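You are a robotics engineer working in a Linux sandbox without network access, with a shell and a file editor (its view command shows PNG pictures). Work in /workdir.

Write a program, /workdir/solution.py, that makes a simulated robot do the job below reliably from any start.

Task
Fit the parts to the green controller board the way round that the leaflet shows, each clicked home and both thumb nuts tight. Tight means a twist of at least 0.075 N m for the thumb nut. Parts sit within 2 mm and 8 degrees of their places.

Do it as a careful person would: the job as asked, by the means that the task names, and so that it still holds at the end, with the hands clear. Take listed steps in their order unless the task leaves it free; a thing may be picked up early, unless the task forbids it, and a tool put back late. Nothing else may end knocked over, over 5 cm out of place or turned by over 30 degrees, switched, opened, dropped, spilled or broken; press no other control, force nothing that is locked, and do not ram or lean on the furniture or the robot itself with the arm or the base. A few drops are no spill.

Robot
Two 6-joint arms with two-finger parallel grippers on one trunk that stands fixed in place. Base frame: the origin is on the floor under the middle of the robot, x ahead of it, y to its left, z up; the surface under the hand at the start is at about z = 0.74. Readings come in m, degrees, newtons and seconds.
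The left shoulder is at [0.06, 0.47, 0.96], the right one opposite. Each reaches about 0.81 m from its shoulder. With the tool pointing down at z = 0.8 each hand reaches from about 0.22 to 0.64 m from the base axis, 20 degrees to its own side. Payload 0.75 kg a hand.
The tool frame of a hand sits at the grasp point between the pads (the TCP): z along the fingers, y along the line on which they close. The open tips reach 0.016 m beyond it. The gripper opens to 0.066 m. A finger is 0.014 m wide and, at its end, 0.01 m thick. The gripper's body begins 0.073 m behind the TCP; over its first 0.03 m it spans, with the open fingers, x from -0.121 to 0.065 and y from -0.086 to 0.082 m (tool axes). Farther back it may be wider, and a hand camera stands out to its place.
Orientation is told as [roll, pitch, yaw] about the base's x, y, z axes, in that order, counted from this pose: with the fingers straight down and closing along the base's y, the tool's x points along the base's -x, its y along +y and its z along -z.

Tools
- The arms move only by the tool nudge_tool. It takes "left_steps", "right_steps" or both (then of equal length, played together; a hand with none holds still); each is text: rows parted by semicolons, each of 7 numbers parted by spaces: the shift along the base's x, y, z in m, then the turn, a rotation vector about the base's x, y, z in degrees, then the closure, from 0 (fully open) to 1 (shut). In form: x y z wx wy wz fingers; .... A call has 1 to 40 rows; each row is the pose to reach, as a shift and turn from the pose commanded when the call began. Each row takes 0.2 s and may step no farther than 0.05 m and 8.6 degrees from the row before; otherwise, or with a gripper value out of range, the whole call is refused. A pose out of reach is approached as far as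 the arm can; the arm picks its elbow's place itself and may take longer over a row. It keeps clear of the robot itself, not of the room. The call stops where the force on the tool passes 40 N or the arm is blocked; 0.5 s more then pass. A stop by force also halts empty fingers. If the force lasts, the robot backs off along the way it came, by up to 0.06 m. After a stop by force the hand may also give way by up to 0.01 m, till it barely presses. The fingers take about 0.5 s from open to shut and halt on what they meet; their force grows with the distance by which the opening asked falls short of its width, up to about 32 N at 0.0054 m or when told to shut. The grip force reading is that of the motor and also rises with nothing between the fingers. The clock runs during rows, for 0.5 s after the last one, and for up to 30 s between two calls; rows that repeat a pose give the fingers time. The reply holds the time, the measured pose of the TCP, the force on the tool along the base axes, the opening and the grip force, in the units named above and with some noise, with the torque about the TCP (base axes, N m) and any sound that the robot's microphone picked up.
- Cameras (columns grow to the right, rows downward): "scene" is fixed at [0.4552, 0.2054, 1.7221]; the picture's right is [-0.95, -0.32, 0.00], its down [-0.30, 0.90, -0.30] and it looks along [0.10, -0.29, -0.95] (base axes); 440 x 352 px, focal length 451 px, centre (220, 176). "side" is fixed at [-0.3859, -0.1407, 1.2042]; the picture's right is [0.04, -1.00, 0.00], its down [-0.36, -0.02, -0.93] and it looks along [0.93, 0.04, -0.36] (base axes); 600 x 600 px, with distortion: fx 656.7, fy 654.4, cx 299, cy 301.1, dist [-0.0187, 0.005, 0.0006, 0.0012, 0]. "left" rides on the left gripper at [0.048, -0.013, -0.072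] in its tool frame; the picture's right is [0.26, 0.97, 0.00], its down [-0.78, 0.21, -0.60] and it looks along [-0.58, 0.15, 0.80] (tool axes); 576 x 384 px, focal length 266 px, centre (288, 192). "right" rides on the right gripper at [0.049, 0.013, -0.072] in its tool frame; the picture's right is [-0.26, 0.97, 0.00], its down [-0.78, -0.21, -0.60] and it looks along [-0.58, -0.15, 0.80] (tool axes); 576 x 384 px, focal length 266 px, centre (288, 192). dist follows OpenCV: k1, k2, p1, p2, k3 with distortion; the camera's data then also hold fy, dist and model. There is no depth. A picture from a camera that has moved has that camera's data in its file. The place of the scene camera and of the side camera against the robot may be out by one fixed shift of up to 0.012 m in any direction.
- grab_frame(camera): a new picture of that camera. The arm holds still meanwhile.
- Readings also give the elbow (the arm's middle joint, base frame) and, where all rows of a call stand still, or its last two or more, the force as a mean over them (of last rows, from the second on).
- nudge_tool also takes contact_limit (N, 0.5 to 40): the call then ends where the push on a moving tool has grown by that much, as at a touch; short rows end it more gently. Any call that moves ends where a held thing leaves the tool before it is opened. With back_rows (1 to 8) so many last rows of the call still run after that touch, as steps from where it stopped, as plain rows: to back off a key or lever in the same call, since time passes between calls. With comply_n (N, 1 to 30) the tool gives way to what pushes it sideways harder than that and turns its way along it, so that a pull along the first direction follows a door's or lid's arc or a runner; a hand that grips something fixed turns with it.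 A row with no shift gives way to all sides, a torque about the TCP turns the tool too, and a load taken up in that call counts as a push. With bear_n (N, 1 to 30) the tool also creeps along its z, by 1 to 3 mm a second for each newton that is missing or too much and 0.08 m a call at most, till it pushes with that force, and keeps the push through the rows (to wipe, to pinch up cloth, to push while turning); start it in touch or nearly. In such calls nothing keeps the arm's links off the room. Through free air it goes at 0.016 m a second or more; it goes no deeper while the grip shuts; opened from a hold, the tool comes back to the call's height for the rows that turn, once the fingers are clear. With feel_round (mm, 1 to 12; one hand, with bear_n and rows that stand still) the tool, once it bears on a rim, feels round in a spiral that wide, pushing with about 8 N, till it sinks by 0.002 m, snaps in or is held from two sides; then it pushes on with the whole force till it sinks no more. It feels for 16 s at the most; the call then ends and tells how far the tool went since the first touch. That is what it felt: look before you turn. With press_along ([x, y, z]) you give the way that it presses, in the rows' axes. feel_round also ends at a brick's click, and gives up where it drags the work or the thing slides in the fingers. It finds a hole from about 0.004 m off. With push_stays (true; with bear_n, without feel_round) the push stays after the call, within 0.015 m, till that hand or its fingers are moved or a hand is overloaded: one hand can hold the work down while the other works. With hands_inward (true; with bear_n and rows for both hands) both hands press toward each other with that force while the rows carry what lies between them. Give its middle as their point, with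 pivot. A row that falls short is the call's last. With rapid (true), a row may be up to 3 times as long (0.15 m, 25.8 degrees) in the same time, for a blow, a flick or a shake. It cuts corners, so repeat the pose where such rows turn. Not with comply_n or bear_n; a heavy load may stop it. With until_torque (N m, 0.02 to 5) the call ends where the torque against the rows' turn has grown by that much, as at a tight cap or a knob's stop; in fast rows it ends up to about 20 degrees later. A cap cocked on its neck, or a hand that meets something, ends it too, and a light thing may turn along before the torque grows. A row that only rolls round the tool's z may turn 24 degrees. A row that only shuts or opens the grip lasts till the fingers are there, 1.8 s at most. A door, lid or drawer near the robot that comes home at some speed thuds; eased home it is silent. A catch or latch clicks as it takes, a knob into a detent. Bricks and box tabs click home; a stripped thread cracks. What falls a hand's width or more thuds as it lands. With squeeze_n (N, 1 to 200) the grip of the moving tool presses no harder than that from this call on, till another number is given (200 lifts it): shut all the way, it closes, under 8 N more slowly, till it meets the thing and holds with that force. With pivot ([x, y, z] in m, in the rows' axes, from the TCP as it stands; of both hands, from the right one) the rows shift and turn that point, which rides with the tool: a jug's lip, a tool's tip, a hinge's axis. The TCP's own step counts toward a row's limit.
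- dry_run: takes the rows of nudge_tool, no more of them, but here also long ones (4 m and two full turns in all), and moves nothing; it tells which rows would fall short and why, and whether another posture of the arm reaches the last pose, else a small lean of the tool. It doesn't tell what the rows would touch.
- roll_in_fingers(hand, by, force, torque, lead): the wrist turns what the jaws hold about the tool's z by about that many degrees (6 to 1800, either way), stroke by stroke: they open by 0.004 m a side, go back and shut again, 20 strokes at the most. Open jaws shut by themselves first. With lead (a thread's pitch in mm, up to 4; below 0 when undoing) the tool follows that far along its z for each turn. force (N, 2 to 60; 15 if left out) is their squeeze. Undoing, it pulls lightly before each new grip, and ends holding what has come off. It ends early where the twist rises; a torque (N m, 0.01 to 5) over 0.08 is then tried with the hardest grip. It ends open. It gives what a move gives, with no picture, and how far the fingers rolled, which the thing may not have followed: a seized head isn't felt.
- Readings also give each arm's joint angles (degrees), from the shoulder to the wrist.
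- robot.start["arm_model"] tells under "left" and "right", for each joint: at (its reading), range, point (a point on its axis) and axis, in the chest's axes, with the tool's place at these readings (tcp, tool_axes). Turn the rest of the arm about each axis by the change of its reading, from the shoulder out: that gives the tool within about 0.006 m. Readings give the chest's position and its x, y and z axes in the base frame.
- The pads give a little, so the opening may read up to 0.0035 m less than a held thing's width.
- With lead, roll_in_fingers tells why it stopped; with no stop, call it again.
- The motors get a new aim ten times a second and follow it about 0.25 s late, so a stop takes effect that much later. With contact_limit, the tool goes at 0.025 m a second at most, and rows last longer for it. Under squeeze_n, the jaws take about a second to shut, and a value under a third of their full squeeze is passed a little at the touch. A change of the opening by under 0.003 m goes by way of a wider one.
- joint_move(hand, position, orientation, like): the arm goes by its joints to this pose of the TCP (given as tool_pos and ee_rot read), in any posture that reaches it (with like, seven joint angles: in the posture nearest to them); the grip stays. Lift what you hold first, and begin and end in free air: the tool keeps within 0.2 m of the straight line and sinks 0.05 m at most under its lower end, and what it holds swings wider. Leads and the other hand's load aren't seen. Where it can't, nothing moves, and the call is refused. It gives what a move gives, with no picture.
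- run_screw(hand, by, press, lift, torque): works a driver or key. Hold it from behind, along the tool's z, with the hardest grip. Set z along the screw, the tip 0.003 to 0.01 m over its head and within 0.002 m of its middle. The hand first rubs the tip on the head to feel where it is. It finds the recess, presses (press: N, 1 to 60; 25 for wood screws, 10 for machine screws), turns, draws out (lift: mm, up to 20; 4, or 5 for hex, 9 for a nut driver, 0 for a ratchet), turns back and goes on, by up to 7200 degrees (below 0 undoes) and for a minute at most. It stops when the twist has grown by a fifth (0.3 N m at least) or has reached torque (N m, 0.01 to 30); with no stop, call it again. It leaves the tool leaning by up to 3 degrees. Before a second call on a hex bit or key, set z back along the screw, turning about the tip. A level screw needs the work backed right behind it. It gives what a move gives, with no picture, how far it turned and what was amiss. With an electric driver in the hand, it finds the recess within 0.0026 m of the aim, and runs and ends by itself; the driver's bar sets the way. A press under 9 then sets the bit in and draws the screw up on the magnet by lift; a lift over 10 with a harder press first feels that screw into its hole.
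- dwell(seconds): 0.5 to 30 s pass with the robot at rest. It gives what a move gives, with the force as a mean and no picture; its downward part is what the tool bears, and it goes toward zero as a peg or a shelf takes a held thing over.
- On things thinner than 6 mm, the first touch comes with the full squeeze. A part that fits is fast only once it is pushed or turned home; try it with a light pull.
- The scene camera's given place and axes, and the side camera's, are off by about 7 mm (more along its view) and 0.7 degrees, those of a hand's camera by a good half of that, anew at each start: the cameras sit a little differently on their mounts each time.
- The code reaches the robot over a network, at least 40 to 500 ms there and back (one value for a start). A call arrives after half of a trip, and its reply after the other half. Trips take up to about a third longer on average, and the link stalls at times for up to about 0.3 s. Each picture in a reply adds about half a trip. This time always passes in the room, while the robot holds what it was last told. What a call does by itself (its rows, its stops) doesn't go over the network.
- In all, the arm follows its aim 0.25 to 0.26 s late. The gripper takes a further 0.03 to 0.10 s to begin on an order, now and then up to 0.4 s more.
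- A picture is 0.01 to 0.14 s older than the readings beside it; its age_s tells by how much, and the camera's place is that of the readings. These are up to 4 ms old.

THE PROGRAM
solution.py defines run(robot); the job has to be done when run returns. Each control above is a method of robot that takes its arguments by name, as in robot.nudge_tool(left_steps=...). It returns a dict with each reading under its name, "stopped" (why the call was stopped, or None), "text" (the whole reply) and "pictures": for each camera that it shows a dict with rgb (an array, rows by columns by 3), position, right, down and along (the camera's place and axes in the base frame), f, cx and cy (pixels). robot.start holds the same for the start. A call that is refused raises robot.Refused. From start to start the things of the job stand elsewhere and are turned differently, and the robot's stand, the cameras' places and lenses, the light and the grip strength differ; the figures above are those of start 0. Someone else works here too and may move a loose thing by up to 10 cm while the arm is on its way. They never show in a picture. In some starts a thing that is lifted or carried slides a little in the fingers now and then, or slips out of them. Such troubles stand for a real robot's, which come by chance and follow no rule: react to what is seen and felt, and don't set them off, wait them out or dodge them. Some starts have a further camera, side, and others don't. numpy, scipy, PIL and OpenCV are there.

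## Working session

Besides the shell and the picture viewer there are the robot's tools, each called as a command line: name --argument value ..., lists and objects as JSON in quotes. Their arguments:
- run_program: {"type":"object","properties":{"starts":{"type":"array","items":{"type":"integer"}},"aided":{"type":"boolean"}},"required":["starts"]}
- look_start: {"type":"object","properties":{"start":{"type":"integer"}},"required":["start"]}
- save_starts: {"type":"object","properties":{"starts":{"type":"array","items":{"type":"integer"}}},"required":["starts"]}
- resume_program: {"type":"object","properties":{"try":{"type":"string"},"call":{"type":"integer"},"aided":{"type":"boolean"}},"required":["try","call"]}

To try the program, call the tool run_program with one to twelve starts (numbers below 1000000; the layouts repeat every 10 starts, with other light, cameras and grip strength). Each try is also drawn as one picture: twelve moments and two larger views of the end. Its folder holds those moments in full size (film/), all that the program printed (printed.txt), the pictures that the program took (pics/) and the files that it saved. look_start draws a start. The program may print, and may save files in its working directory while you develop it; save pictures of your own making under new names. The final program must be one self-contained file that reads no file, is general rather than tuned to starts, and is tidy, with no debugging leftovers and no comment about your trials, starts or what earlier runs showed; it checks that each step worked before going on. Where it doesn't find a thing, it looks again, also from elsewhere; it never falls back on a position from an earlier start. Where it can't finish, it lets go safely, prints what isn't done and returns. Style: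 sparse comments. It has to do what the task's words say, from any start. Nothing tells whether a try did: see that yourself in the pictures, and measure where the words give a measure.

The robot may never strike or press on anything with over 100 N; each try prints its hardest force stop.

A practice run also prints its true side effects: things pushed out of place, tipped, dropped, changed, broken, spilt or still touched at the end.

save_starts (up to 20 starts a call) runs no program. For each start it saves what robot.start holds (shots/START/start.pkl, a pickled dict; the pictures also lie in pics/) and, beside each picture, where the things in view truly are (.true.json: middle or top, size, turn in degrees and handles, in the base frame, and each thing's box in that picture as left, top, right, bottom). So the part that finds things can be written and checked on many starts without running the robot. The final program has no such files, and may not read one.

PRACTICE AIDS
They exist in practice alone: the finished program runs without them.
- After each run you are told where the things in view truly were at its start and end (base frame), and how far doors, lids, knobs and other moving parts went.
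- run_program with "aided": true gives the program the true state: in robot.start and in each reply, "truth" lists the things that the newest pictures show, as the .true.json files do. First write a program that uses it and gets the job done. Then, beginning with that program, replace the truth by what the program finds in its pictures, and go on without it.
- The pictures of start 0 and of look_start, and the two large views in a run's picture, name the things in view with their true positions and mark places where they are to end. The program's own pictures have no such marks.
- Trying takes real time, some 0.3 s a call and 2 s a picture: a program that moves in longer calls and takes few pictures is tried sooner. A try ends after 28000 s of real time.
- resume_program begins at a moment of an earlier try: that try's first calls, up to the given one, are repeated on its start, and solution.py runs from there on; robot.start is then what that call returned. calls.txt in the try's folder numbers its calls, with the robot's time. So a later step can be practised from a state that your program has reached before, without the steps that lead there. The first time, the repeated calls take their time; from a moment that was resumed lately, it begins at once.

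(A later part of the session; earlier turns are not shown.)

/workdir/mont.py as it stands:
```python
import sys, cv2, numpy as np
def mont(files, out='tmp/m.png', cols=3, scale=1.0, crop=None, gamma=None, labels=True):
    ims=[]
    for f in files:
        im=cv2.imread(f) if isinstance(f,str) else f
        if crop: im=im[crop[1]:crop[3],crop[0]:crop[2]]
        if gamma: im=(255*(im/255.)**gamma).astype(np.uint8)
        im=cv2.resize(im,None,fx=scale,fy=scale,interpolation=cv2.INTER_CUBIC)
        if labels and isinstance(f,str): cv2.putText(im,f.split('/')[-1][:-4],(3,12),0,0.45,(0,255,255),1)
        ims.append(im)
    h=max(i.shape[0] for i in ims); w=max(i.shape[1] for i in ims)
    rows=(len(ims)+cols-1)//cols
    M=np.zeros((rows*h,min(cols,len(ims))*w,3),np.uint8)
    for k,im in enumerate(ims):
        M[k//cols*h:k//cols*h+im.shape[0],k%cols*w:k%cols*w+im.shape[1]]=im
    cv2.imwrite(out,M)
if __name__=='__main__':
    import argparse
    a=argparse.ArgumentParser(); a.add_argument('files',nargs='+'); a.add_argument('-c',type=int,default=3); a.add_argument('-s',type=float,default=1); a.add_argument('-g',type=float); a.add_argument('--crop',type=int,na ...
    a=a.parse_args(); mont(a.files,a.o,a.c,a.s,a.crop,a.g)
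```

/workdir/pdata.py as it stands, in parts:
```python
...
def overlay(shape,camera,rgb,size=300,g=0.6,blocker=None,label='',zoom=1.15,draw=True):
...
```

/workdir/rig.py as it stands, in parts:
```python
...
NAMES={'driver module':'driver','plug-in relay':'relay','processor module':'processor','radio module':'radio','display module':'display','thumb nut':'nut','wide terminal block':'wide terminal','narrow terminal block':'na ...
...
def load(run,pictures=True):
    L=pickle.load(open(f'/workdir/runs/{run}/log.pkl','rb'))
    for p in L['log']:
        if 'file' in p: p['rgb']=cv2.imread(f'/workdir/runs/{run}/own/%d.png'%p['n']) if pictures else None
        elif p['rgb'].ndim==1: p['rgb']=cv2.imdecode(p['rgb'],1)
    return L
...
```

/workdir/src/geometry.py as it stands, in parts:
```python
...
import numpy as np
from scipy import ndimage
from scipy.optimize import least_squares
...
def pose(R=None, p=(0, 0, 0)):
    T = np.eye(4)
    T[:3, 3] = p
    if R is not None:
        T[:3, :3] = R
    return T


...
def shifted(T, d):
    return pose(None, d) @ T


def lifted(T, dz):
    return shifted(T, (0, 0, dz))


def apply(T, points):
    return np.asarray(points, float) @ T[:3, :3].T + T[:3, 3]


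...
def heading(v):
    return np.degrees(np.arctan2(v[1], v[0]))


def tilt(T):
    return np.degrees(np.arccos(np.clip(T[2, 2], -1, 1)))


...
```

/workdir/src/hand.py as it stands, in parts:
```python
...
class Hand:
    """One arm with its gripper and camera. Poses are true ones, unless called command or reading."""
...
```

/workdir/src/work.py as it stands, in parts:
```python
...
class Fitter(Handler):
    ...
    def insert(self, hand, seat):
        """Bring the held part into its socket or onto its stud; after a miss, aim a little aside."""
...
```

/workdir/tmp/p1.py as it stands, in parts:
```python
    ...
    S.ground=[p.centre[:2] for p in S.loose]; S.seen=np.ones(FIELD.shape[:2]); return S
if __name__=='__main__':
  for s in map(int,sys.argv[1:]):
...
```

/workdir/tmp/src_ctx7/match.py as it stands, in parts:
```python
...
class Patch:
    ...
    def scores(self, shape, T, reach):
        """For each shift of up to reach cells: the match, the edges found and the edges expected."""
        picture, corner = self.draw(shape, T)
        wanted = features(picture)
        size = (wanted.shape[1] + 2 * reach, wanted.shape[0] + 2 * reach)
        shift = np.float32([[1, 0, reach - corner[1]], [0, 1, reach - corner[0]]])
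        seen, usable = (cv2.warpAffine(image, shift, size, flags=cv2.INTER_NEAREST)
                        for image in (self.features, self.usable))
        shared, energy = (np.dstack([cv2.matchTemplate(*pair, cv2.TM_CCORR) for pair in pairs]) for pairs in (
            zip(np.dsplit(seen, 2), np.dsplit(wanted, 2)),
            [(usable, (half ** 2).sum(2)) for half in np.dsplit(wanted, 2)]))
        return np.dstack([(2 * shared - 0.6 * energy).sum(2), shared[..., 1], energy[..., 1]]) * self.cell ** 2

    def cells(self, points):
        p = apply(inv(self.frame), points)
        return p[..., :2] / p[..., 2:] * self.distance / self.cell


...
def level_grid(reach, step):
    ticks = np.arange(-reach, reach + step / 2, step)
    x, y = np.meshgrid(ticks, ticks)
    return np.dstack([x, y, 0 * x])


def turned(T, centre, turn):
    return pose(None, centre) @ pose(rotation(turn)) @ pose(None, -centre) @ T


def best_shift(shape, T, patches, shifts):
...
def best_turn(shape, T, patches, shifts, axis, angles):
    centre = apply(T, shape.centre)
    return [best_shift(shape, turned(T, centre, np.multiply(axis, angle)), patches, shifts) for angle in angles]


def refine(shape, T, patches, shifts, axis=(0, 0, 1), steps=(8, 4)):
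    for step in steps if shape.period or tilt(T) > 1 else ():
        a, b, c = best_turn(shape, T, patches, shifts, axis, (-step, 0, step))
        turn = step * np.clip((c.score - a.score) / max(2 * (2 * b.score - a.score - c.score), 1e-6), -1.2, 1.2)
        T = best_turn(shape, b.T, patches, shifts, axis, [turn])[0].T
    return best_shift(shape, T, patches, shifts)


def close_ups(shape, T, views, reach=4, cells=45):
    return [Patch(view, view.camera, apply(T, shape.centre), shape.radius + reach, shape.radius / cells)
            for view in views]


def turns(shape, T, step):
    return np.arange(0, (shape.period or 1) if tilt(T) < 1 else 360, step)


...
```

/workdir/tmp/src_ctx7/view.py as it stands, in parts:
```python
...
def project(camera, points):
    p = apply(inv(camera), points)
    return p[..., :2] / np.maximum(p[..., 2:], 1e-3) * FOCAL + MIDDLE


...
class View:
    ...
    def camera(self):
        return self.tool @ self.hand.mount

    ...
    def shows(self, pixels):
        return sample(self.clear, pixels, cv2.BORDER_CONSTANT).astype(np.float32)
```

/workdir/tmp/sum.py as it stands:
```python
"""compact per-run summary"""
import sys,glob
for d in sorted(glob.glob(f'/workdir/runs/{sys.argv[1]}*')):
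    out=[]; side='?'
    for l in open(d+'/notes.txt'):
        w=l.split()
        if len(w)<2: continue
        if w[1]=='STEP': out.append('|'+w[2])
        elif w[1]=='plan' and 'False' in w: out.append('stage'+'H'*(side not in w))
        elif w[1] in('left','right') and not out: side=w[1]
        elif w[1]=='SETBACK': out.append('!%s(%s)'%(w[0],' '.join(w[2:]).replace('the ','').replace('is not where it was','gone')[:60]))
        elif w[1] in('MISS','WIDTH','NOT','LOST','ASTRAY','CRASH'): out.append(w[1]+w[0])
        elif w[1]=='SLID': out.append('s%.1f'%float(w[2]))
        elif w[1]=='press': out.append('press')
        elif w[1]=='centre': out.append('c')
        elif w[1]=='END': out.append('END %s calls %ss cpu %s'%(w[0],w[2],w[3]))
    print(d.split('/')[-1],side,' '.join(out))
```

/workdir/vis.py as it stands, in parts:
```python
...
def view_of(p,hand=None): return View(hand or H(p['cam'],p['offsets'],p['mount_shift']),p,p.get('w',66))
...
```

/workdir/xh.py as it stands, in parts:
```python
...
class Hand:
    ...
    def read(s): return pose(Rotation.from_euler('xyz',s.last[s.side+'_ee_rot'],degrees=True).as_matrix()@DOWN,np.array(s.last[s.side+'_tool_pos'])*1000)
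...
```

```bash
cd /workdir
python tmp/sum.py 030_start5[038]; grep -E "SKEW| no |SETB" runs/030_start54/notes.txt | cut -c1-100; for s in 53 50 58; do grep -E "plan|width|hand|down|inspect|sight" runs/030_start$s/notes.txt | awk '{$1=$1;print}' | tr '\n' ';' | cut -c1-1900; echo; echo; done; python - <<'E'
import pickle,re,collections
for s in (53,50,57):
    L=pickle.load(open(f'/workdir/runs/030_start{s}/log.pkl','rb'))
    print(collections.Counter(re.sub(r'[-\d.]+','#',re.sub(r'row [\d, ]+','row ',x['reply']['text']))[:130] for x in L['calls'] if x['name']=='dry_run'))
E
```

```text
030_start50 right |5 stageH !84(fingers did not get round processor) stageH press END 160 calls 374s cpu 163
030_start53 right |3 |4 stage |5 stage !214(grip on processor failed) stage END 278 calls 436s cpu 169
030_start58 right |5 stage END 116 calls 257s cpu 113
67 SKEW relay 13 10 -0.00 [-0.9 -0.9 -1.4 -1.2]
87 SKEW relay 13 20 -0.00 [-1.0 -1.0 -1.1 -1.3]
107 SKEW relay 13 30 -0.00 [-1.0 -1.1 -1.3 -1.0]
136 SKEW relay 13 40 -0.00 [-1.1 -1.1 -0.9 -1.1]
168 SKEW relay 28 10 -0.00 [0.6 0.6 0.5 0.5]
203 SKEW relay 28 20 -0.00 [1.7 1.7 1.3 1.6]
236 SKEW relay 28 30 -0.00 [1.5 1.5 1.5 1.2]
272 SKEW relay 28 40 -0.00 [0.6 0.6 0.3 0.0]
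292 SKEW processor 19 10 -0.00 [-0.9 -0.9 -1.1 -1.1]
312 SKEW processor 19 20 -0.00 [-1.2 -1.2 -1.0 -1.3]
332 SKEW processor 19 30 -0.00 [-1.0 -1.0 -0.9 -1.0]
354 SKEW processor 19 40 -0.00 [-1.2 -1.2 -0.9 -0.9]
376 SKEW processor 46 10 6.00 [0.3 0.3 0.5 0.5]
398 SKEW processor 46 20 6.00 [1.0 1.0 0.8 1.0]
420 SKEW processor 46 30 6.00 [0.6 0.6 0.3 0.4]
442 SKEW processor 46 40 3.00 [-27.6 -27.6 -27.5 -27.8]
448 SETBACK the display is not where it was
483 SKEW display 34 20 3.00 [-1.2 -1.2 -1.2 -1.1]
513 SKEW display 34 30 3.00 [-0.9 -0.9 -0.9 -1.0]
533 SKEW display 34 40 3.00 [-1.1 -1.1 -0.6 -0.7]
64 inspect relay 504 0.75 [-0.2 0.1 -0.8];68 plan relay right True 0.77 -6.00 [295.7 -77.3 755.3];73 sight 459 0.72 [-0.1 -0.3 0.5];77 down [1.1 0.5 0.2] 0.44;78 sight 553 0.76 [0.3 -0.3 0.1];79 width -0.90 0.63 -0.61;80 hand 385 0.69 0.90;83 hand 387 0.63 0.10;108 inspect relay 478 0.68 [-0.3 -0.7 4.1];119 plan relay right False 27 -30 [181.9 -316.2 755.3];124 sight 124 0.65 [-0.2 0.3 -0.3];128 down [0.3 0.4 0.4] 0.56;129 sight 198 0.74 [0.3 -0.1 -0.0];130 width -1.40 0.30 30;131 hand 172 0.57 1.50;135 hand 241 0.63 -0.50;139 set down [1.1 2.3 -0.1];148 inspect relay 488 0.77 [-2.7 0.8 0.8];148 plan relay right True 0.63 -6.00 [289.0 -93.2 755.3];153 sight 473 0.72 [-0.4 0.9 -0.0];167 down [0.8 1.3 0.7] 0.77;168 sight 530 0.78 [0.4 -0.3 0.3];169 width -1.30 0.33 -0.24;170 hand 361 0.69 -0.00;173 hand 419 0.82 -0.00;190 inspect processor 652 0.74 [0.5 -0.1 0.8];191 plan processor right False 31 42 [637.3 -61.2 747.0];196 sight 531 0.73 [0.4 -0.4 0.6];210 down [-0.1 1.3 1.2] 0.64;211 sight 373 0.68 [1.4 -1.1 0.4];212 width -1.30 1.37 -31;213 hand 40 0.25 -3.60;219 inspect processor 646 0.76 [4.0 -2.3 -4.2];220 plan processor right False 17 42 [642.8 -57.2 747.0];225 sight 407 0.68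 [0.2 -0.3 0.6];229 down [0.2 0.8 -0.9] 0.55;230 sight 268 0.64 [-1.7 0.7 -0.0];231 width -1.30 -1.10 -11;232 hand 136 0.49 -2.50;236 hand 117 0.47 0.60;240 set down [-0.9 -0.2 0.2];249 inspect processor 597 0.73 [0.1 0.9 1.6];249 plan processor right True 0.67 -0.00 [306.8 -72.8 747.0];254 sight 716 0.75 [-0.7 0.4 0.1];258 down [-0.0 -0.8 0.0] 0.68;259 sight 621 0.68 [-0.4 0.0 -0.2];260 width -1.20 0.93 0.06;261 hand 537 0.71 -0.20;264 hand 584 0.74 0.20;


64 inspect processor 719 0.77 [0.4 -0.7 0.1];64 plan processor left False 26 48 [625.5 19.6 747.0];70 sight 538 0.58 [-0.7 3.1 -0.1];84 down [2.0 -0.9 2.3] 0.00;89 inspect processor 733 0.80 [0.8 -2.9 0.2];89 plan processor left False 30 48 [625.4 19.8 747.0];95 sight 547 0.61 [-0.7 2.4 -0.2];99 down [0.6 0.5 0.4] 0.00;100 sight 320 0.66 [-0.3 0.8 -0.7];101 width -0.90 -0.44 -9.02;102 hand 232 0.55 -1.00;105 hand 275 0.56 0.20;109 set down [2.0 -1.1 0.5];118 inspect processor 627 0.61 [-0.1 -3.1 2.0];118 plan processor right True 5.34 3.00 [472.8 -34.5 747.0];121 sight 539 0.63 [0.2 0.2 -0.2];125 down [0.5 0.1 1.3] 0.57;126 sight 392 0.55 [0.4 0.1 0.2];127 width -0.90 0.59 0.00;128 hand 318 0.61 0.30;131 hand 311 0.58 0.20;


59 inspect processor 716 0.72 [-0.1 0.6 -0.2];59 plan processor right False 18 36 [661.1 -129.4 747.0];64 sight 623 0.71 [-0.3 -0.3 -0.5];68 down [-1.0 -0.4 -1.6] -0.40;69 sight 455 0.66 [0.1 0.3 -0.2];70 width -1.00 -0.13 -9.33;71 hand 310 0.45 -0.10;74 hand 291 0.38 0.20;78 set down [-0.4 -1.6 1.4];86 inspect processor 657 0.66 [-0.3 -2.0 10.4];86 plan processor right True 0.71 3.00 [404.3 -131.0 747.0];91 sight 707 0.73 [-0.4 -0.0 0.1];95 down [0.0 0.6 1.0] 0.47;96 sight 522 0.65 [0.3 0.1 0.1];97 width -1.40 0.01 -0.25;98 hand 472 0.65 0.10;101 hand 498 0.65 -0.00;


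Counter({'every row is in reach': 25, "right hand would fall short: row (row : the arm would meet the robot's body; short by # m and # degrees; another posture of the ar": 13, "right hand would fall short: row (row : the arm would meet the robot's body; short by # m and # degrees; no clear posture reaches ": 10})
Counter()
Counter({'every row is in reach': 21})
```

```bash
cd /workdir; cat > tmp/r1.py <<'E'
import sys; sys.path.insert(0,'/workdir')
from vis import *
def cases(runs=('030_start57','030_start67','030_start59','030_start69')):
    out=[]
    for run in runs:
        L=load(run); P=L['log']; old={}
        for i,p in enumerate(P):
            if p['tag'].startswith('drop') and p['tag'][-1]=='0':
                name=p['tag'][5:-2]; ps=[q for q in P[i:i+3] if q['tag'][:-2]==p['tag'][:-2]]
                before=[np.array(t['centre']) for q in P[:i] for t in (q['truth'] or []) if NAMES.get(t['name'])==name and not q['tag'].startswith(('down','shut','carry'))]
                new=[t for q in ps for t in q['truth'] if NAMES.get(t['name'])==name and min(norm(np.array(t['centre'])-b) for b in before)>0.004]
                out.append(dict(run=run,name=name,pics=ps,truth=new[-1] if new else None,board=L['extra']['board']))
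    return out
if __name__=='__main__':
    C=cases(); ims=[]
    for k,c in enumerate(C):
        t=c['truth']
        if t is None: print(k,c['run'][-2:],c['name'],'unseen'); continue
        q=[p for p in c['pics'] if any(u['centre']==t['centre'] for u in p['truth'])][-1]; b=[u for u in q['truth'] if u['centre']==t['centre']][0]['box']
        x,y=(b[0]+b[2])//2,(b[1]+b[3])//2; r=max(40,(max(b[2]-b[0],b[3]-b[1]))//2+8)
        im=cv2.getRectSubPix(q['rgb'],(2*r,2*r),(x,y))[::-1,::-1,::-1]; im=cv2.resize(im,(160,160),interpolation=cv2.INTER_CUBIC)
        cv2.putText(im,'%d %s t%d z%d'%(k,c['name'][:3],t['tilt'],t['centre'][2]*1000),(2,11),0,0.4,(0,0,255),1); ims.append(im)
    mont(ims,cols=8)
E
python tmp/r1.py
```

```text
Traceback (most recent call last):
  File "/workdir/tmp/r1.py", line 19, in <module>
    q=[p for p in c['pics'] if any(u['centre']==t['centre'] for u in p['truth'])][-1]; b=[u for u in q['truth'] if u['centre']==t['centre']][0]['box']
                                                                                         ~~~~~~~~~~~~~~~~~~~~~~~~~~~~~~~~~~~~~~~~~~~~~~~~~~~~~~^^^^^^^
KeyError: 'box'
```

View /workdir/tmp/m.png

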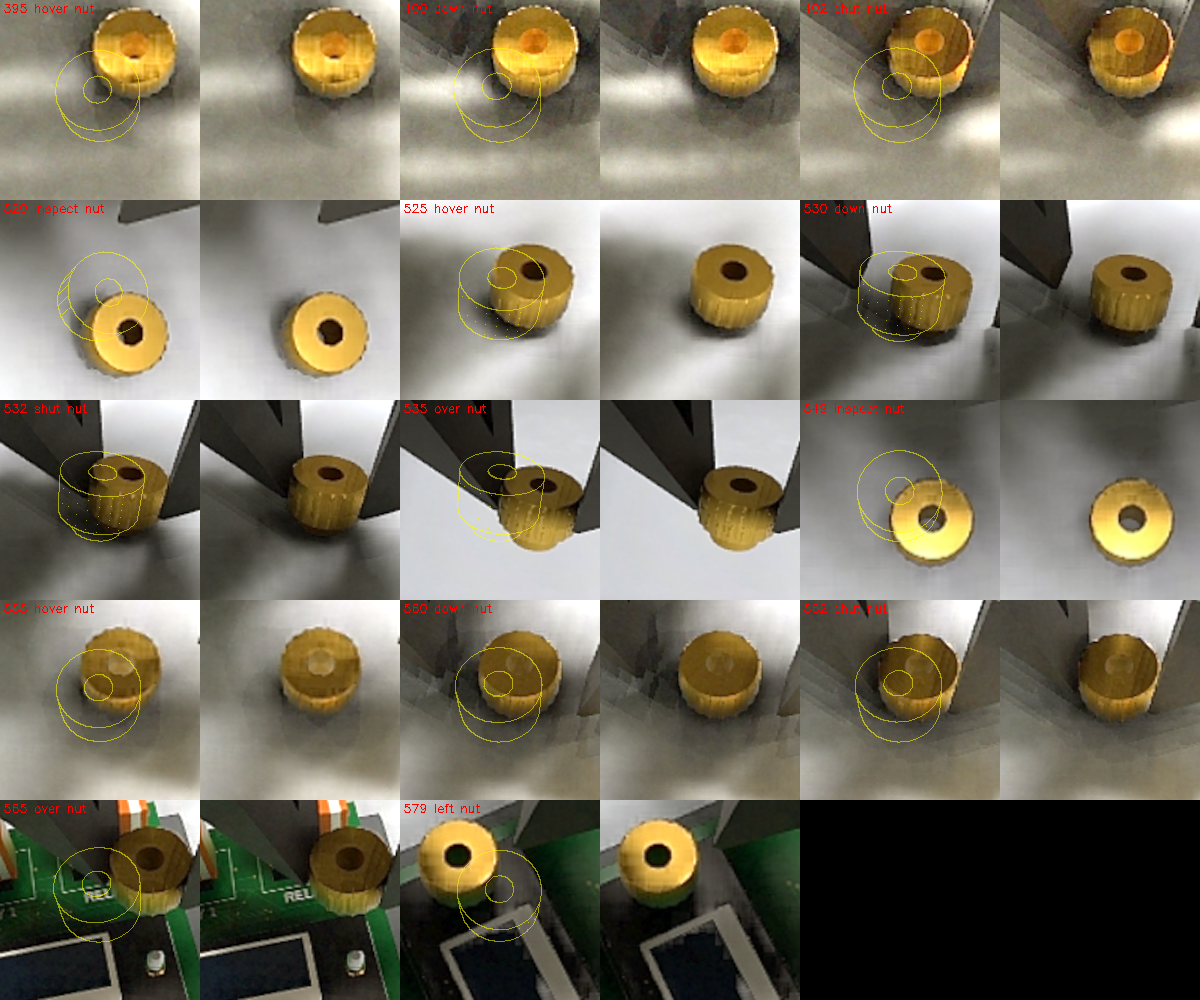

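```bash
cd /workdir; python - <<'E'
s=open('tmp/r1.py').read()
i=s.index("        q=[p for p"); j=s.index("        im=cv2.getRect")
s=s[:i]+"""        q=[p for p in c['pics'] if any(norm(np.subtract(u['centre'],t['centre']))<.003 for u in p['truth'])][-1]; v=view_of(q)
        x,y=project(v.camera,own(c,t)); r=int(266*(SHAPES[c['name']].radius+16)/norm(v.camera[:3,3]-own(c,t)))
"""+s[j:]
s=s.replace("if __name__","""def own(c,t):
    B={'7':(523,202.8,-90),'9':(548,-191,-135)}[c['run'][-1]]
    return apply(c['board']@inv(pose(rz(B[2]),(*B[:2],762))),np.array(t['centre'])*1000)
if __name__""")
open('tmp/r1.py','w').write(s)
E
python tmp/r1.py
```

```text
(no output)
```

View /workdir/tmp/m.png

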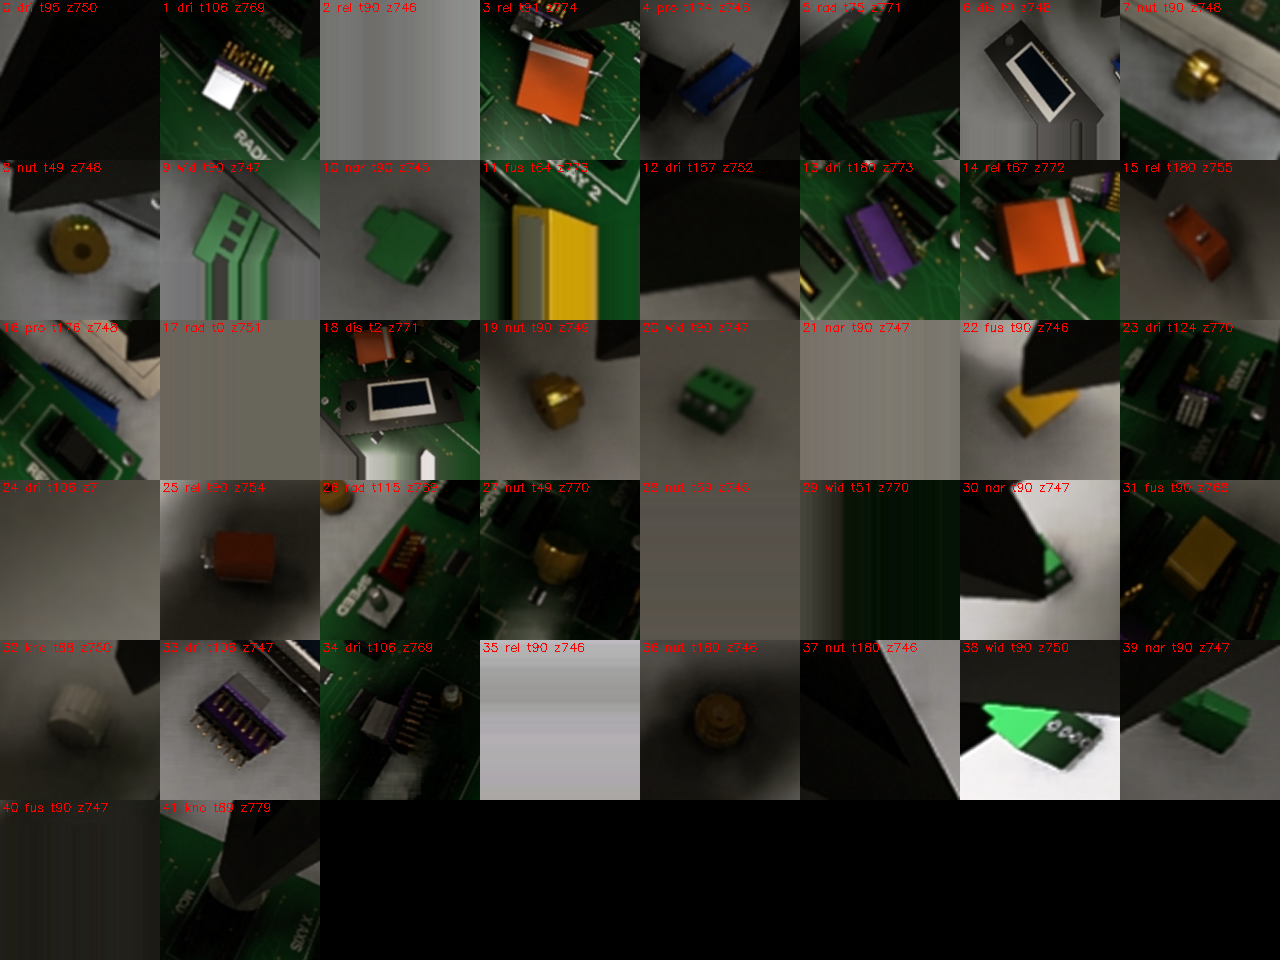

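```bash
cd /workdir; cat >> src/match.py <<'E'


def resting(shape, T, level):
    return lifted(T, level - apply(T, shape.corners)[:, 2].min())


def attitudes(shape, level, slanting=False):
    """The shape's poses on a level with each of its sides up, or with each edge and corner too."""
    ups = [up for up in product((-1, 0, 1), repeat=3) if 0 < norm(up) < (2 if slanting else 1.1)]
    return [resting(shape, pose(ry(-np.degrees(np.arccos(z / norm((x, y, z))))) @ rz(-heading((x, y)))), level)
            for x, y, z in ups if shape.period or x >= 0 == y]


def rough_matches(shape, point, patches, rests, reach):
    """For each pose of rest, the best match in any heading within reach of a point."""
    starts = [shifted(rest, (point - apply(rest, shape.centre)) * (1, 1, 0)) for rest in rests]
    return [max(best_turn(shape, T, patches, level_grid(reach, patches[0].cell), (0, 0, 1),
                          turns(shape, T, min(30, 700 / shape.radius))), key=score_of) for T in starts]


def search_fallen(shape, T, views, floor):
    """The best match of the shape near T in any attitude, at any height over a floor."""
    centre, upward = apply(T, shape.centre), level_grid(5, 0.25)[..., [0, 2, 1]]
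    rests = [lifted(rest, centre[2] - apply(rest, shape.centre)[2]) for rest in attitudes(shape, 0, True)]
    matches = rough_matches(shape, centre, close_ups(shape, T, views, 14, 16), rests, 14)
    for count, step, cells in ((10, 22, 22), (6, 12, 30), (3, 6, 45)):
        matches = sorted(matches, key=score_of, reverse=True)[:count]
        patches = close_ups(shape, matches[0].T, views, 8, cells)
        for i, match in enumerate(matches):
            for axis in np.eye(3):
                match = refine(shape, match.T, patches, level_grid(3, 0.25), axis, (step,))
            T = best_shift(shape, match.T, patches, upward).T
            matches[i] = best_shift(shape, max(T, resting(shape, T, floor), key=lambda T: T[2, 3]), patches,
                                    level_grid(3, 0.1))
    return max(matches, key=score_of)
E
cat > tmp/r2.py <<'E'
import sys; sys.path.insert(0,'/workdir/tmp')
from r1 import *
from survey import *
C=cases(); ims=[]
for k,c in enumerate(C):
    t=c['truth']; p=own(c,t); sh=SHAPES[c['name']]
    V=[view_of(q) for q in c['pics'] if any(norm(np.subtract(u['centre'],t['centre']))<.003 for u in q['truth'])]
    V=[v for v in V if v.shows(project(v.camera,p+level_grid(10,5))).mean()>0.7]
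    if len(V)<2: continue
    t0=time.time(); T=shifted(pose(),p-sh.centre+(5,-4,3)); m=search_fallen(sh,T,V,740)
    print(k,c['name'],len(V),'tilt %d/%d'%(tilt(m.T),t['tilt']),'err',(apply(m.T,sh.centre)-p).round(1),'score %.2f share %.2f'%(m.score/sh.radius**2,m.share),'%.0fs'%(time.time()-t0),flush=True)
    ims.append(np.hstack([overlay(sh,m.T,v,size=130,label='%d'%k,extra=6) for v in (V+V)[:3]]))
mont(ims,cols=3)
E
python tmp/r2.py
```

```text
0 driver 2 tilt 93/95 err [-2.6  1.   5.2] score 0.36 share 0.54 24s
1 driver 3 tilt 115/106 err [-0.3  0.   2.2] score 0.59 share 0.52 41s
2 relay 2 tilt 90/90 err [-1.5  6.7  0.6] score 0.78 share 0.57 26s
3 relay 3 tilt 90/91 err [-0.1  0.2  0.3] score 1.72 share 0.78 37s
4 processor 3 tilt 173/174 err [-0.6  0.1  1.6] score 0.82 share 0.70 39s
5 radio 2 tilt 78/75 err [-0.1  0.6  1.3] score 0.60 share 0.43 22s
6 display 3 tilt 0/0 err [-0.2 -0.4  2.1] score 0.47 share 0.82 51s
7 nut 3 tilt 98/90 err [1.1 1.4 1.3] score 0.85 share 0.47 12s
8 nut 3 tilt 56/49 err [-0.   1.6  0.4] score 1.25 share 0.71 13s
9 wide terminal 3 tilt 86/90 err [0.8 0.9 1.2] score 0.94 share 0.62 40s
10 narrow terminal 2 tilt 93/90 err [-0.1 -1.   2.9] score 0.99 share 0.51 25s
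11 fuse 2 tilt 114/64 err [0.4 2.3 3. ] score 1.51 share 0.71 24s
13 driver 3 tilt 165/180 err [ 0.9 -0.4  0.8] score 0.58 share 0.54 39s
14 relay 3 tilt 65/67 err [-0.9  0.8  0.7] score 1.74 share 0.73 40s
15 relay 2 tilt 179/180 err [-0.9 -0.3  2. ] score 1.05 share 0.62 26s
16 processor 3 tilt 38/176 err [-1.3  6.   4.3] score 0.32 share 0.41 46s
18 display 3 tilt 1/2 err [ 0.5 -0.3 -1.5] score 0.43 share 0.74 55s
19 nut 3 tilt 24/90 err [-1.1  1.3 -0.5] score 1.18 share 0.65 14s
Still running in the background as job /tmp/bash_jobs.1000/3146b4c83217 (pid 2352).
```

View /workdir/tmp/m.png

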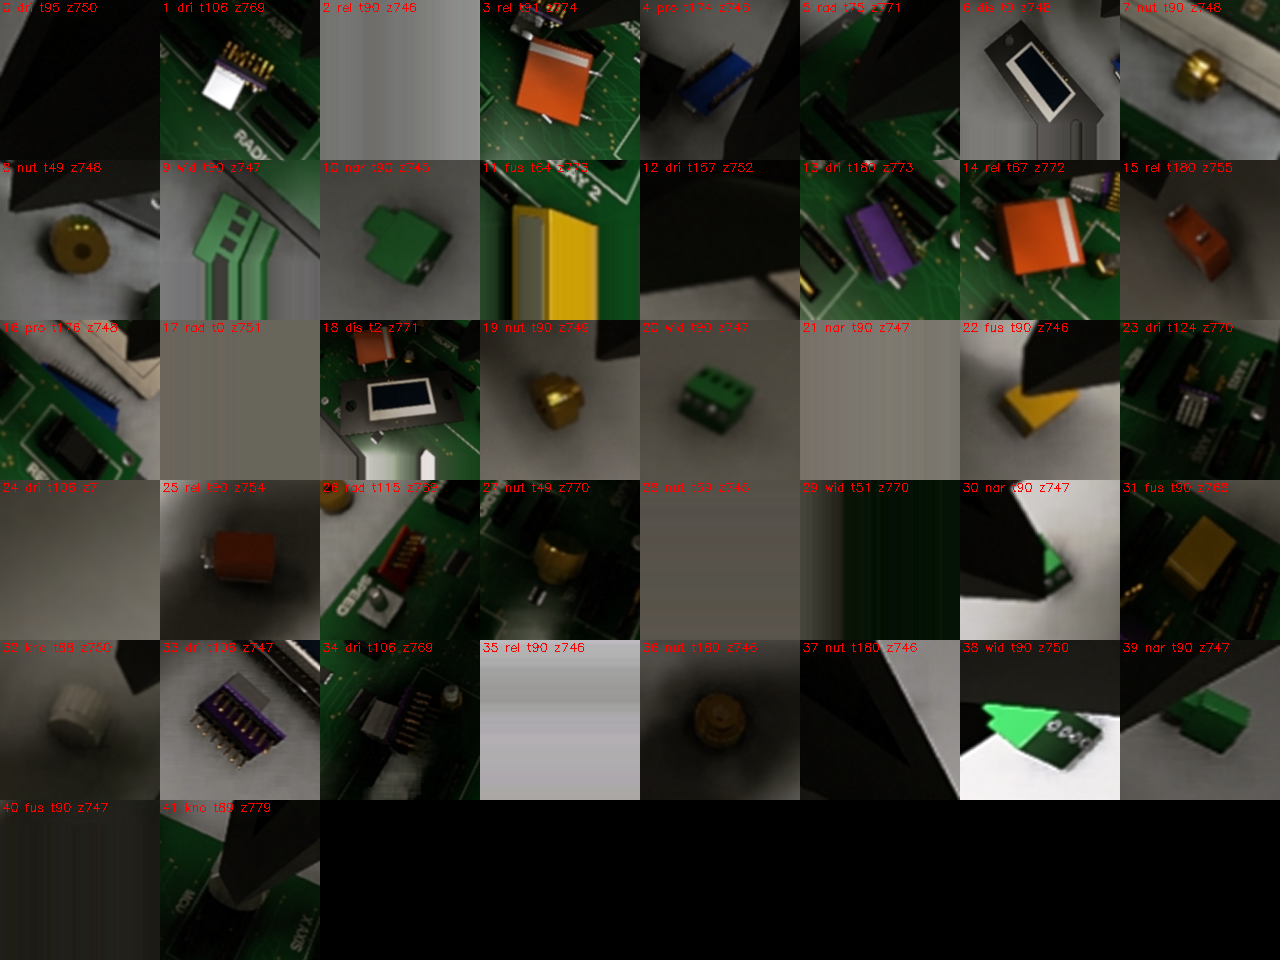

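```bash
tail -n +19 /tmp/bash_jobs.1000/3146b4c83217/stdout; cd /workdir; cat > tmp/r3.py <<'E'
import sys; sys.path.insert(0,'/workdir/tmp')
from r1 import *
from survey import *
import cProfile,pstats
c=cases(('030_start57',))[1]; p=own(c,c['truth']); sh=SHAPES[c['name']]; V=[view_of(q) for q in c['pics']]
pr=cProfile.Profile(); pr.enable(); search_fallen(sh,shifted(pose(),p-sh.centre),V,740); pr.disable()
pstats.Stats(pr).sort_stats('tottime').print_stats(12)
print(cv2.getNumThreads())
E
python tmp/r3.py | grep -v "^$" | cut -c1-140 | tail -16
```

```text
20 wide terminal 3 tilt 88/90 err [-0.8  0.6  3. ] score 1.17 share 0.74 41s
22 fuse 2 tilt 84/90 err [-0.3  1.3  1.2] score 1.66 share 0.74 26s
23 driver 3 tilt 124/124 err [-1.1 -0.5  2. ] score 0.30 share 0.49 36s
24 driver 3 tilt 66/106 err [-57.5 -22.2 746.8] score 0.00 share 0.00 25s
25 relay 3 tilt 90/90 err [ 5.1 -0.4  0.7] score 1.13 share 0.60 37s
26 radio 2 tilt 116/115 err [ 0.3 -1.3  2.7] score 0.92 share 0.57 27s
27 nut 3 tilt 45/49 err [-0.6  0.3 -1.2] score 1.21 share 0.57 14s
31 fuse 3 tilt 87/90 err [-1.3  0.5  2. ] score 2.15 share 0.80 37s
32 knob 3 tilt 91/88 err [-1.  -0.2  1.8] score 0.11 share 0.48 14s
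33 driver 3 tilt 108/106 err [-1.1 -0.   1.3] score 0.55 share 0.56 35s
34 driver 3 tilt 106/106 err [0.4 0.3 0.2] score 0.54 share 0.49 38s
36 nut 3 tilt 176/180 err [-0.5  0.2  1. ] score 1.33 share 0.65 12s
40 fuse 2 tilt 97/90 err [-1.3 -0.2  0.9] score 1.75 share 0.63 25s
   Ordered by: internal time
   List reduced from 193 to 12 due to restriction <12>
   ncalls  tottime  percall  cumtime  percall filename:lineno(function)
     7620   28.953    0.004   28.953    0.004 {matchTemplate}
     1905    3.535    0.002    6.546    0.003 /workdir/src/shapes.py:40(draw)
   135456    1.207    0.000    1.207    0.000 {method 'reduce' of 'numpy.ufunc' objects}
    19050    0.531    0.000    0.531    0.000 {method 'argmin' of 'numpy.ndarray' objects}
    25674    0.415    0.000    0.437    0.000 /workdir/src/geometry.py:66(apply)
    57150    0.313    0.000    1.007    0.000 /workdir/src/shapes.py:46(<genexpr>)
     1917    0.310    0.000    1.130    0.001 /workdir/src/match.py:6(features)
     1905    0.273    0.000   38.407    0.020 /workdir/src/match.py:48(scores)
      635    0.158    0.000   39.211    0.062 /workdir/src/match.py:80(best_shift)
    38100    0.154    0.000    0.154    0.000 {method 'searchsorted' of 'numpy.ndarray' objects}
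2
```

View /workdir/tmp/m.png

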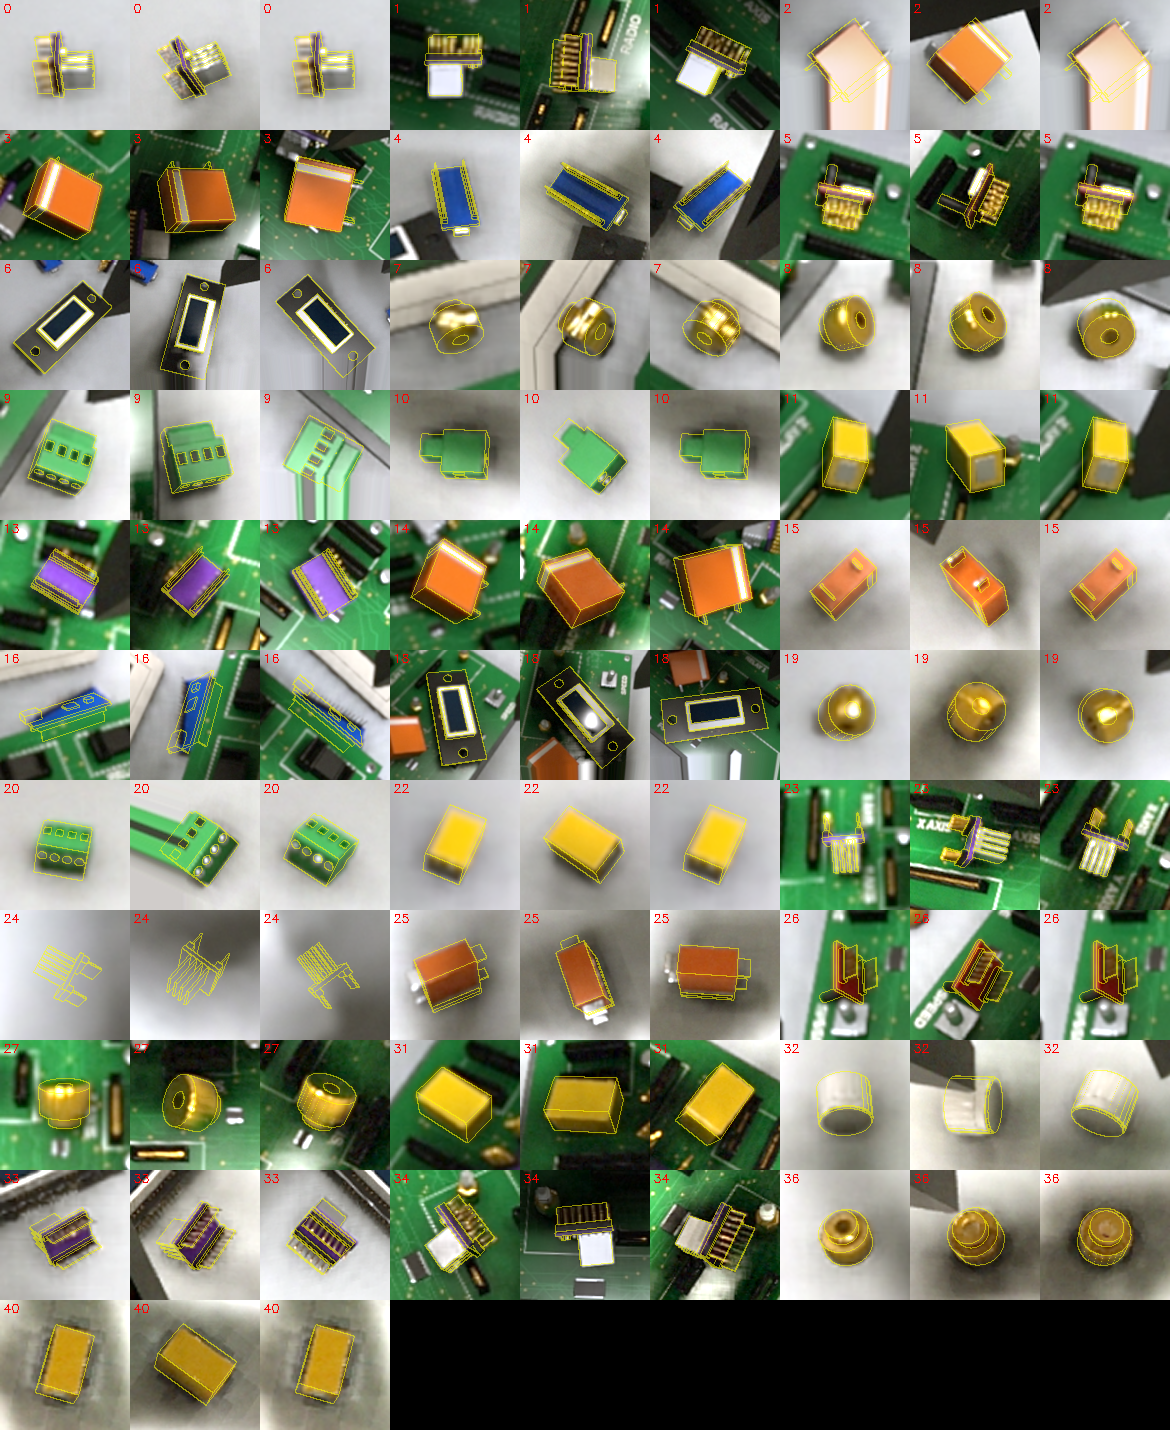

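```bash
cd /workdir; python - <<'E'
def sub(f,a,b):
    s=open(f).read(); assert s.count(a)==1,(f,a,s.count(a)); open(f,'w').write(s.replace(a,b))
def cut(f,a,b,new):
    s=open(f).read(); i=s.index(a); j=s.index(b,i) if b else len(s); open(f,'w').write(s[:i]+new+s[j:])
m='src/match.py'
cut(m,"        seen, usable = (cv2.warpAffine","    def cells(",'''        seen = np.vstack([cv2.warpAffine(image, shift, size, flags=cv2.INTER_NEAREST).reshape(*size[::-1], -1).T
                          for image in (self.features, self.usable)])
        tint, edges = np.split(wanted.T, 2)
        padded = [fft.next_fast_len(length, True) for length in size]
        a, b = fft.rfft2(seen, padded), fft.rfft2([*tint, *edges, (tint ** 2).sum(0), (edges ** 2).sum(0)], padded).conj()
        found, expected = (a[2:4] * b[2:4]).sum(0), a[4] * b[5]
        match = 2 * ((a[:2] * b[:2]).sum(0) + found) - 0.6 * (a[4] * b[4] + expected)
        return fft.irfft2([match, found, expected], padded).T[:2 * reach + 1, :2 * reach + 1] * self.cell ** 2

''')
sub('src/geometry.py',"from scipy import ndimage","from scipy import fft, ndimage")
cut(m,"def search_fallen(",None,'''def settle(shape, T, patches, step, floor):
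    """Refine a pose about all axes and in its height over a floor."""
    for axis in np.eye(3):
        T = refine(shape, T, patches, level_grid(3, 0.25), axis, (step,)).T
    T = best_shift(shape, T, patches, level_grid(5, 0.25)[..., [0, 2, 1]]).T
    return best_shift(shape, max(T, resting(shape, T, floor), key=lambda T: T[2, 3]), patches, level_grid(3, 0.1))


def search_fallen(shape, T, views, floor):
    """The best match of the shape near T in any attitude."""
    centre = apply(T, shape.centre)
    rests = [lifted(rest, centre[2] - apply(rest, shape.centre)[2]) for rest in attitudes(shape, 0, True)]
    matches = rough_matches(shape, centre, close_ups(shape, T, views, 14, 16), rests, 14)
    for count, step, cells in ((10, 22, 22), (5, 12, 30), (2, 6, 45)):
        poses = [match.T for match in sorted(matches, key=score_of, reverse=True)[:count]]
        if count == 2:
            poses += [poses[0] @ turned(pose(), shape.solids[0][0].mean(0), 180 * axis) for axis in np.eye(3)]
        patches = close_ups(shape, poses[0], views, 8, cells)
        matches = [settle(shape, U, patches, step, floor) for U in poses]
    return max(matches, key=score_of)
''')
E
python tmp/r3.py | grep -v "^$" | cut -c1-110 | tail -16 | head -8; timeout 570 python tmp/r2.py
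```

```text
   Ordered by: internal time
   List reduced from 232 to 12 due to restriction <12>
   ncalls  tottime  percall  cumtime  percall filename:lineno(function)
     1956    3.412    0.002    6.354    0.003 /workdir/src/shapes.py:40(draw)
   141037    1.191    0.000    1.191    0.000 {method 'reduce' of 'numpy.ufunc' objects}
     3912    0.624    0.000    0.624    0.000 {built-in method scipy.fft._pocketfft.pypocketfft.r2c}
    19560    0.549    0.000    0.549    0.000 {method 'argmin' of 'numpy.ndarray' objects}
0 driver 2 tilt 93/95 err [-2.6  1.   5.2] score 0.36 share 0.54 7s
1 driver 3 tilt 115/106 err [-0.3  0.   2.2] score 0.59 share 0.52 11s
2 relay 2 tilt 93/90 err [1.9 2.2 2. ] score 0.79 share 0.60 6s
3 relay 3 tilt 90/91 err [-0.1  0.2  0.2] score 1.72 share 0.78 8s
4 processor 3 tilt 173/174 err [-0.6  0.1  1.6] score 0.82 share 0.70 11s
5 radio 2 tilt 78/75 err [-0.1  0.6  1.2] score 0.60 share 0.43 6s
6 display 3 tilt 0/0 err [-0.2 -0.4  2.1] score 0.47 share 0.82 12s
7 nut 3 tilt 28/90 err [-0.7  1.6  0.3] score 0.85 share 0.45 3s
8 nut 3 tilt 56/49 err [-0.   1.6  0.4] score 1.25 share 0.71 3s
9 wide terminal 3 tilt 86/90 err [0.8 0.9 1.2] score 0.94 share 0.62 9s
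10 narrow terminal 2 tilt 93/90 err [-0.1 -1.   2.9] score 0.99 share 0.51 5s
11 fuse 2 tilt 63/64 err [0.7 1.9 2.8] score 1.55 share 0.74 4s
13 driver 3 tilt 165/180 err [ 0.9 -0.4  0.8] score 0.58 share 0.54 9s
14 relay 3 tilt 65/67 err [-0.9  0.8  0.8] score 1.74 share 0.73 8s
15 relay 2 tilt 179/180 err [-0.9 -0.3  2. ] score 1.05 share 0.62 5s
16 processor 3 tilt 38/176 err [-1.3  6.   4.3] score 0.32 share 0.41 9s
18 display 3 tilt 1/2 err [ 0.5 -0.3 -1.5] score 0.43 share 0.74 17s
19 nut 3 tilt 24/90 err [-1.   1.3 -0.8] score 1.18 share 0.64 5s
20 wide terminal 3 tilt 88/90 err [-0.8  0.6  3. ] score 1.17 share 0.74 12s
22 fuse 2 tilt 78/90 err [-0.6  1.7  2.4] score 1.64 share 0.73 4s
23 driver 3 tilt 124/124 err [-1.1 -0.5  2. ] score 0.30 share 0.49 14s
24 driver 3 tilt 91/106 err [ 28.6   0.  748.5] score -0.03 share 0.01 10s
25 relay 3 tilt 89/90 err [-0.7 -0.   0.5] score 1.14 share 0.62 9s
26 radio 2 tilt 116/115 err [ 0.3 -1.3  2.7] score 0.92 share 0.57 7s
27 nut 3 tilt 45/49 err [-0.6  0.3 -1.2] score 1.21 share 0.57 4s
31 fuse 3 tilt 87/90 err [-1.4  0.6  2.2] score 2.15 share 0.80 9s
32 knob 3 tilt 92/88 err [-1.  -0.2  2. ] score 0.11 share 0.47 4s
33 driver 3 tilt 108/106 err [-1.1 -0.   1.3] score 0.55 share 0.56 10s
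34 driver 3 tilt 106/106 err [0.4 0.3 0.3] score 0.54 share 0.49 10s
36 nut 3 tilt 176/180 err [-0.5  0.2  1. ] score 1.33 share 0.65 3s
40 fuse 2 tilt 97/90 err [-1.3 -0.2  0.9] score 1.75 share 0.63 5s
```

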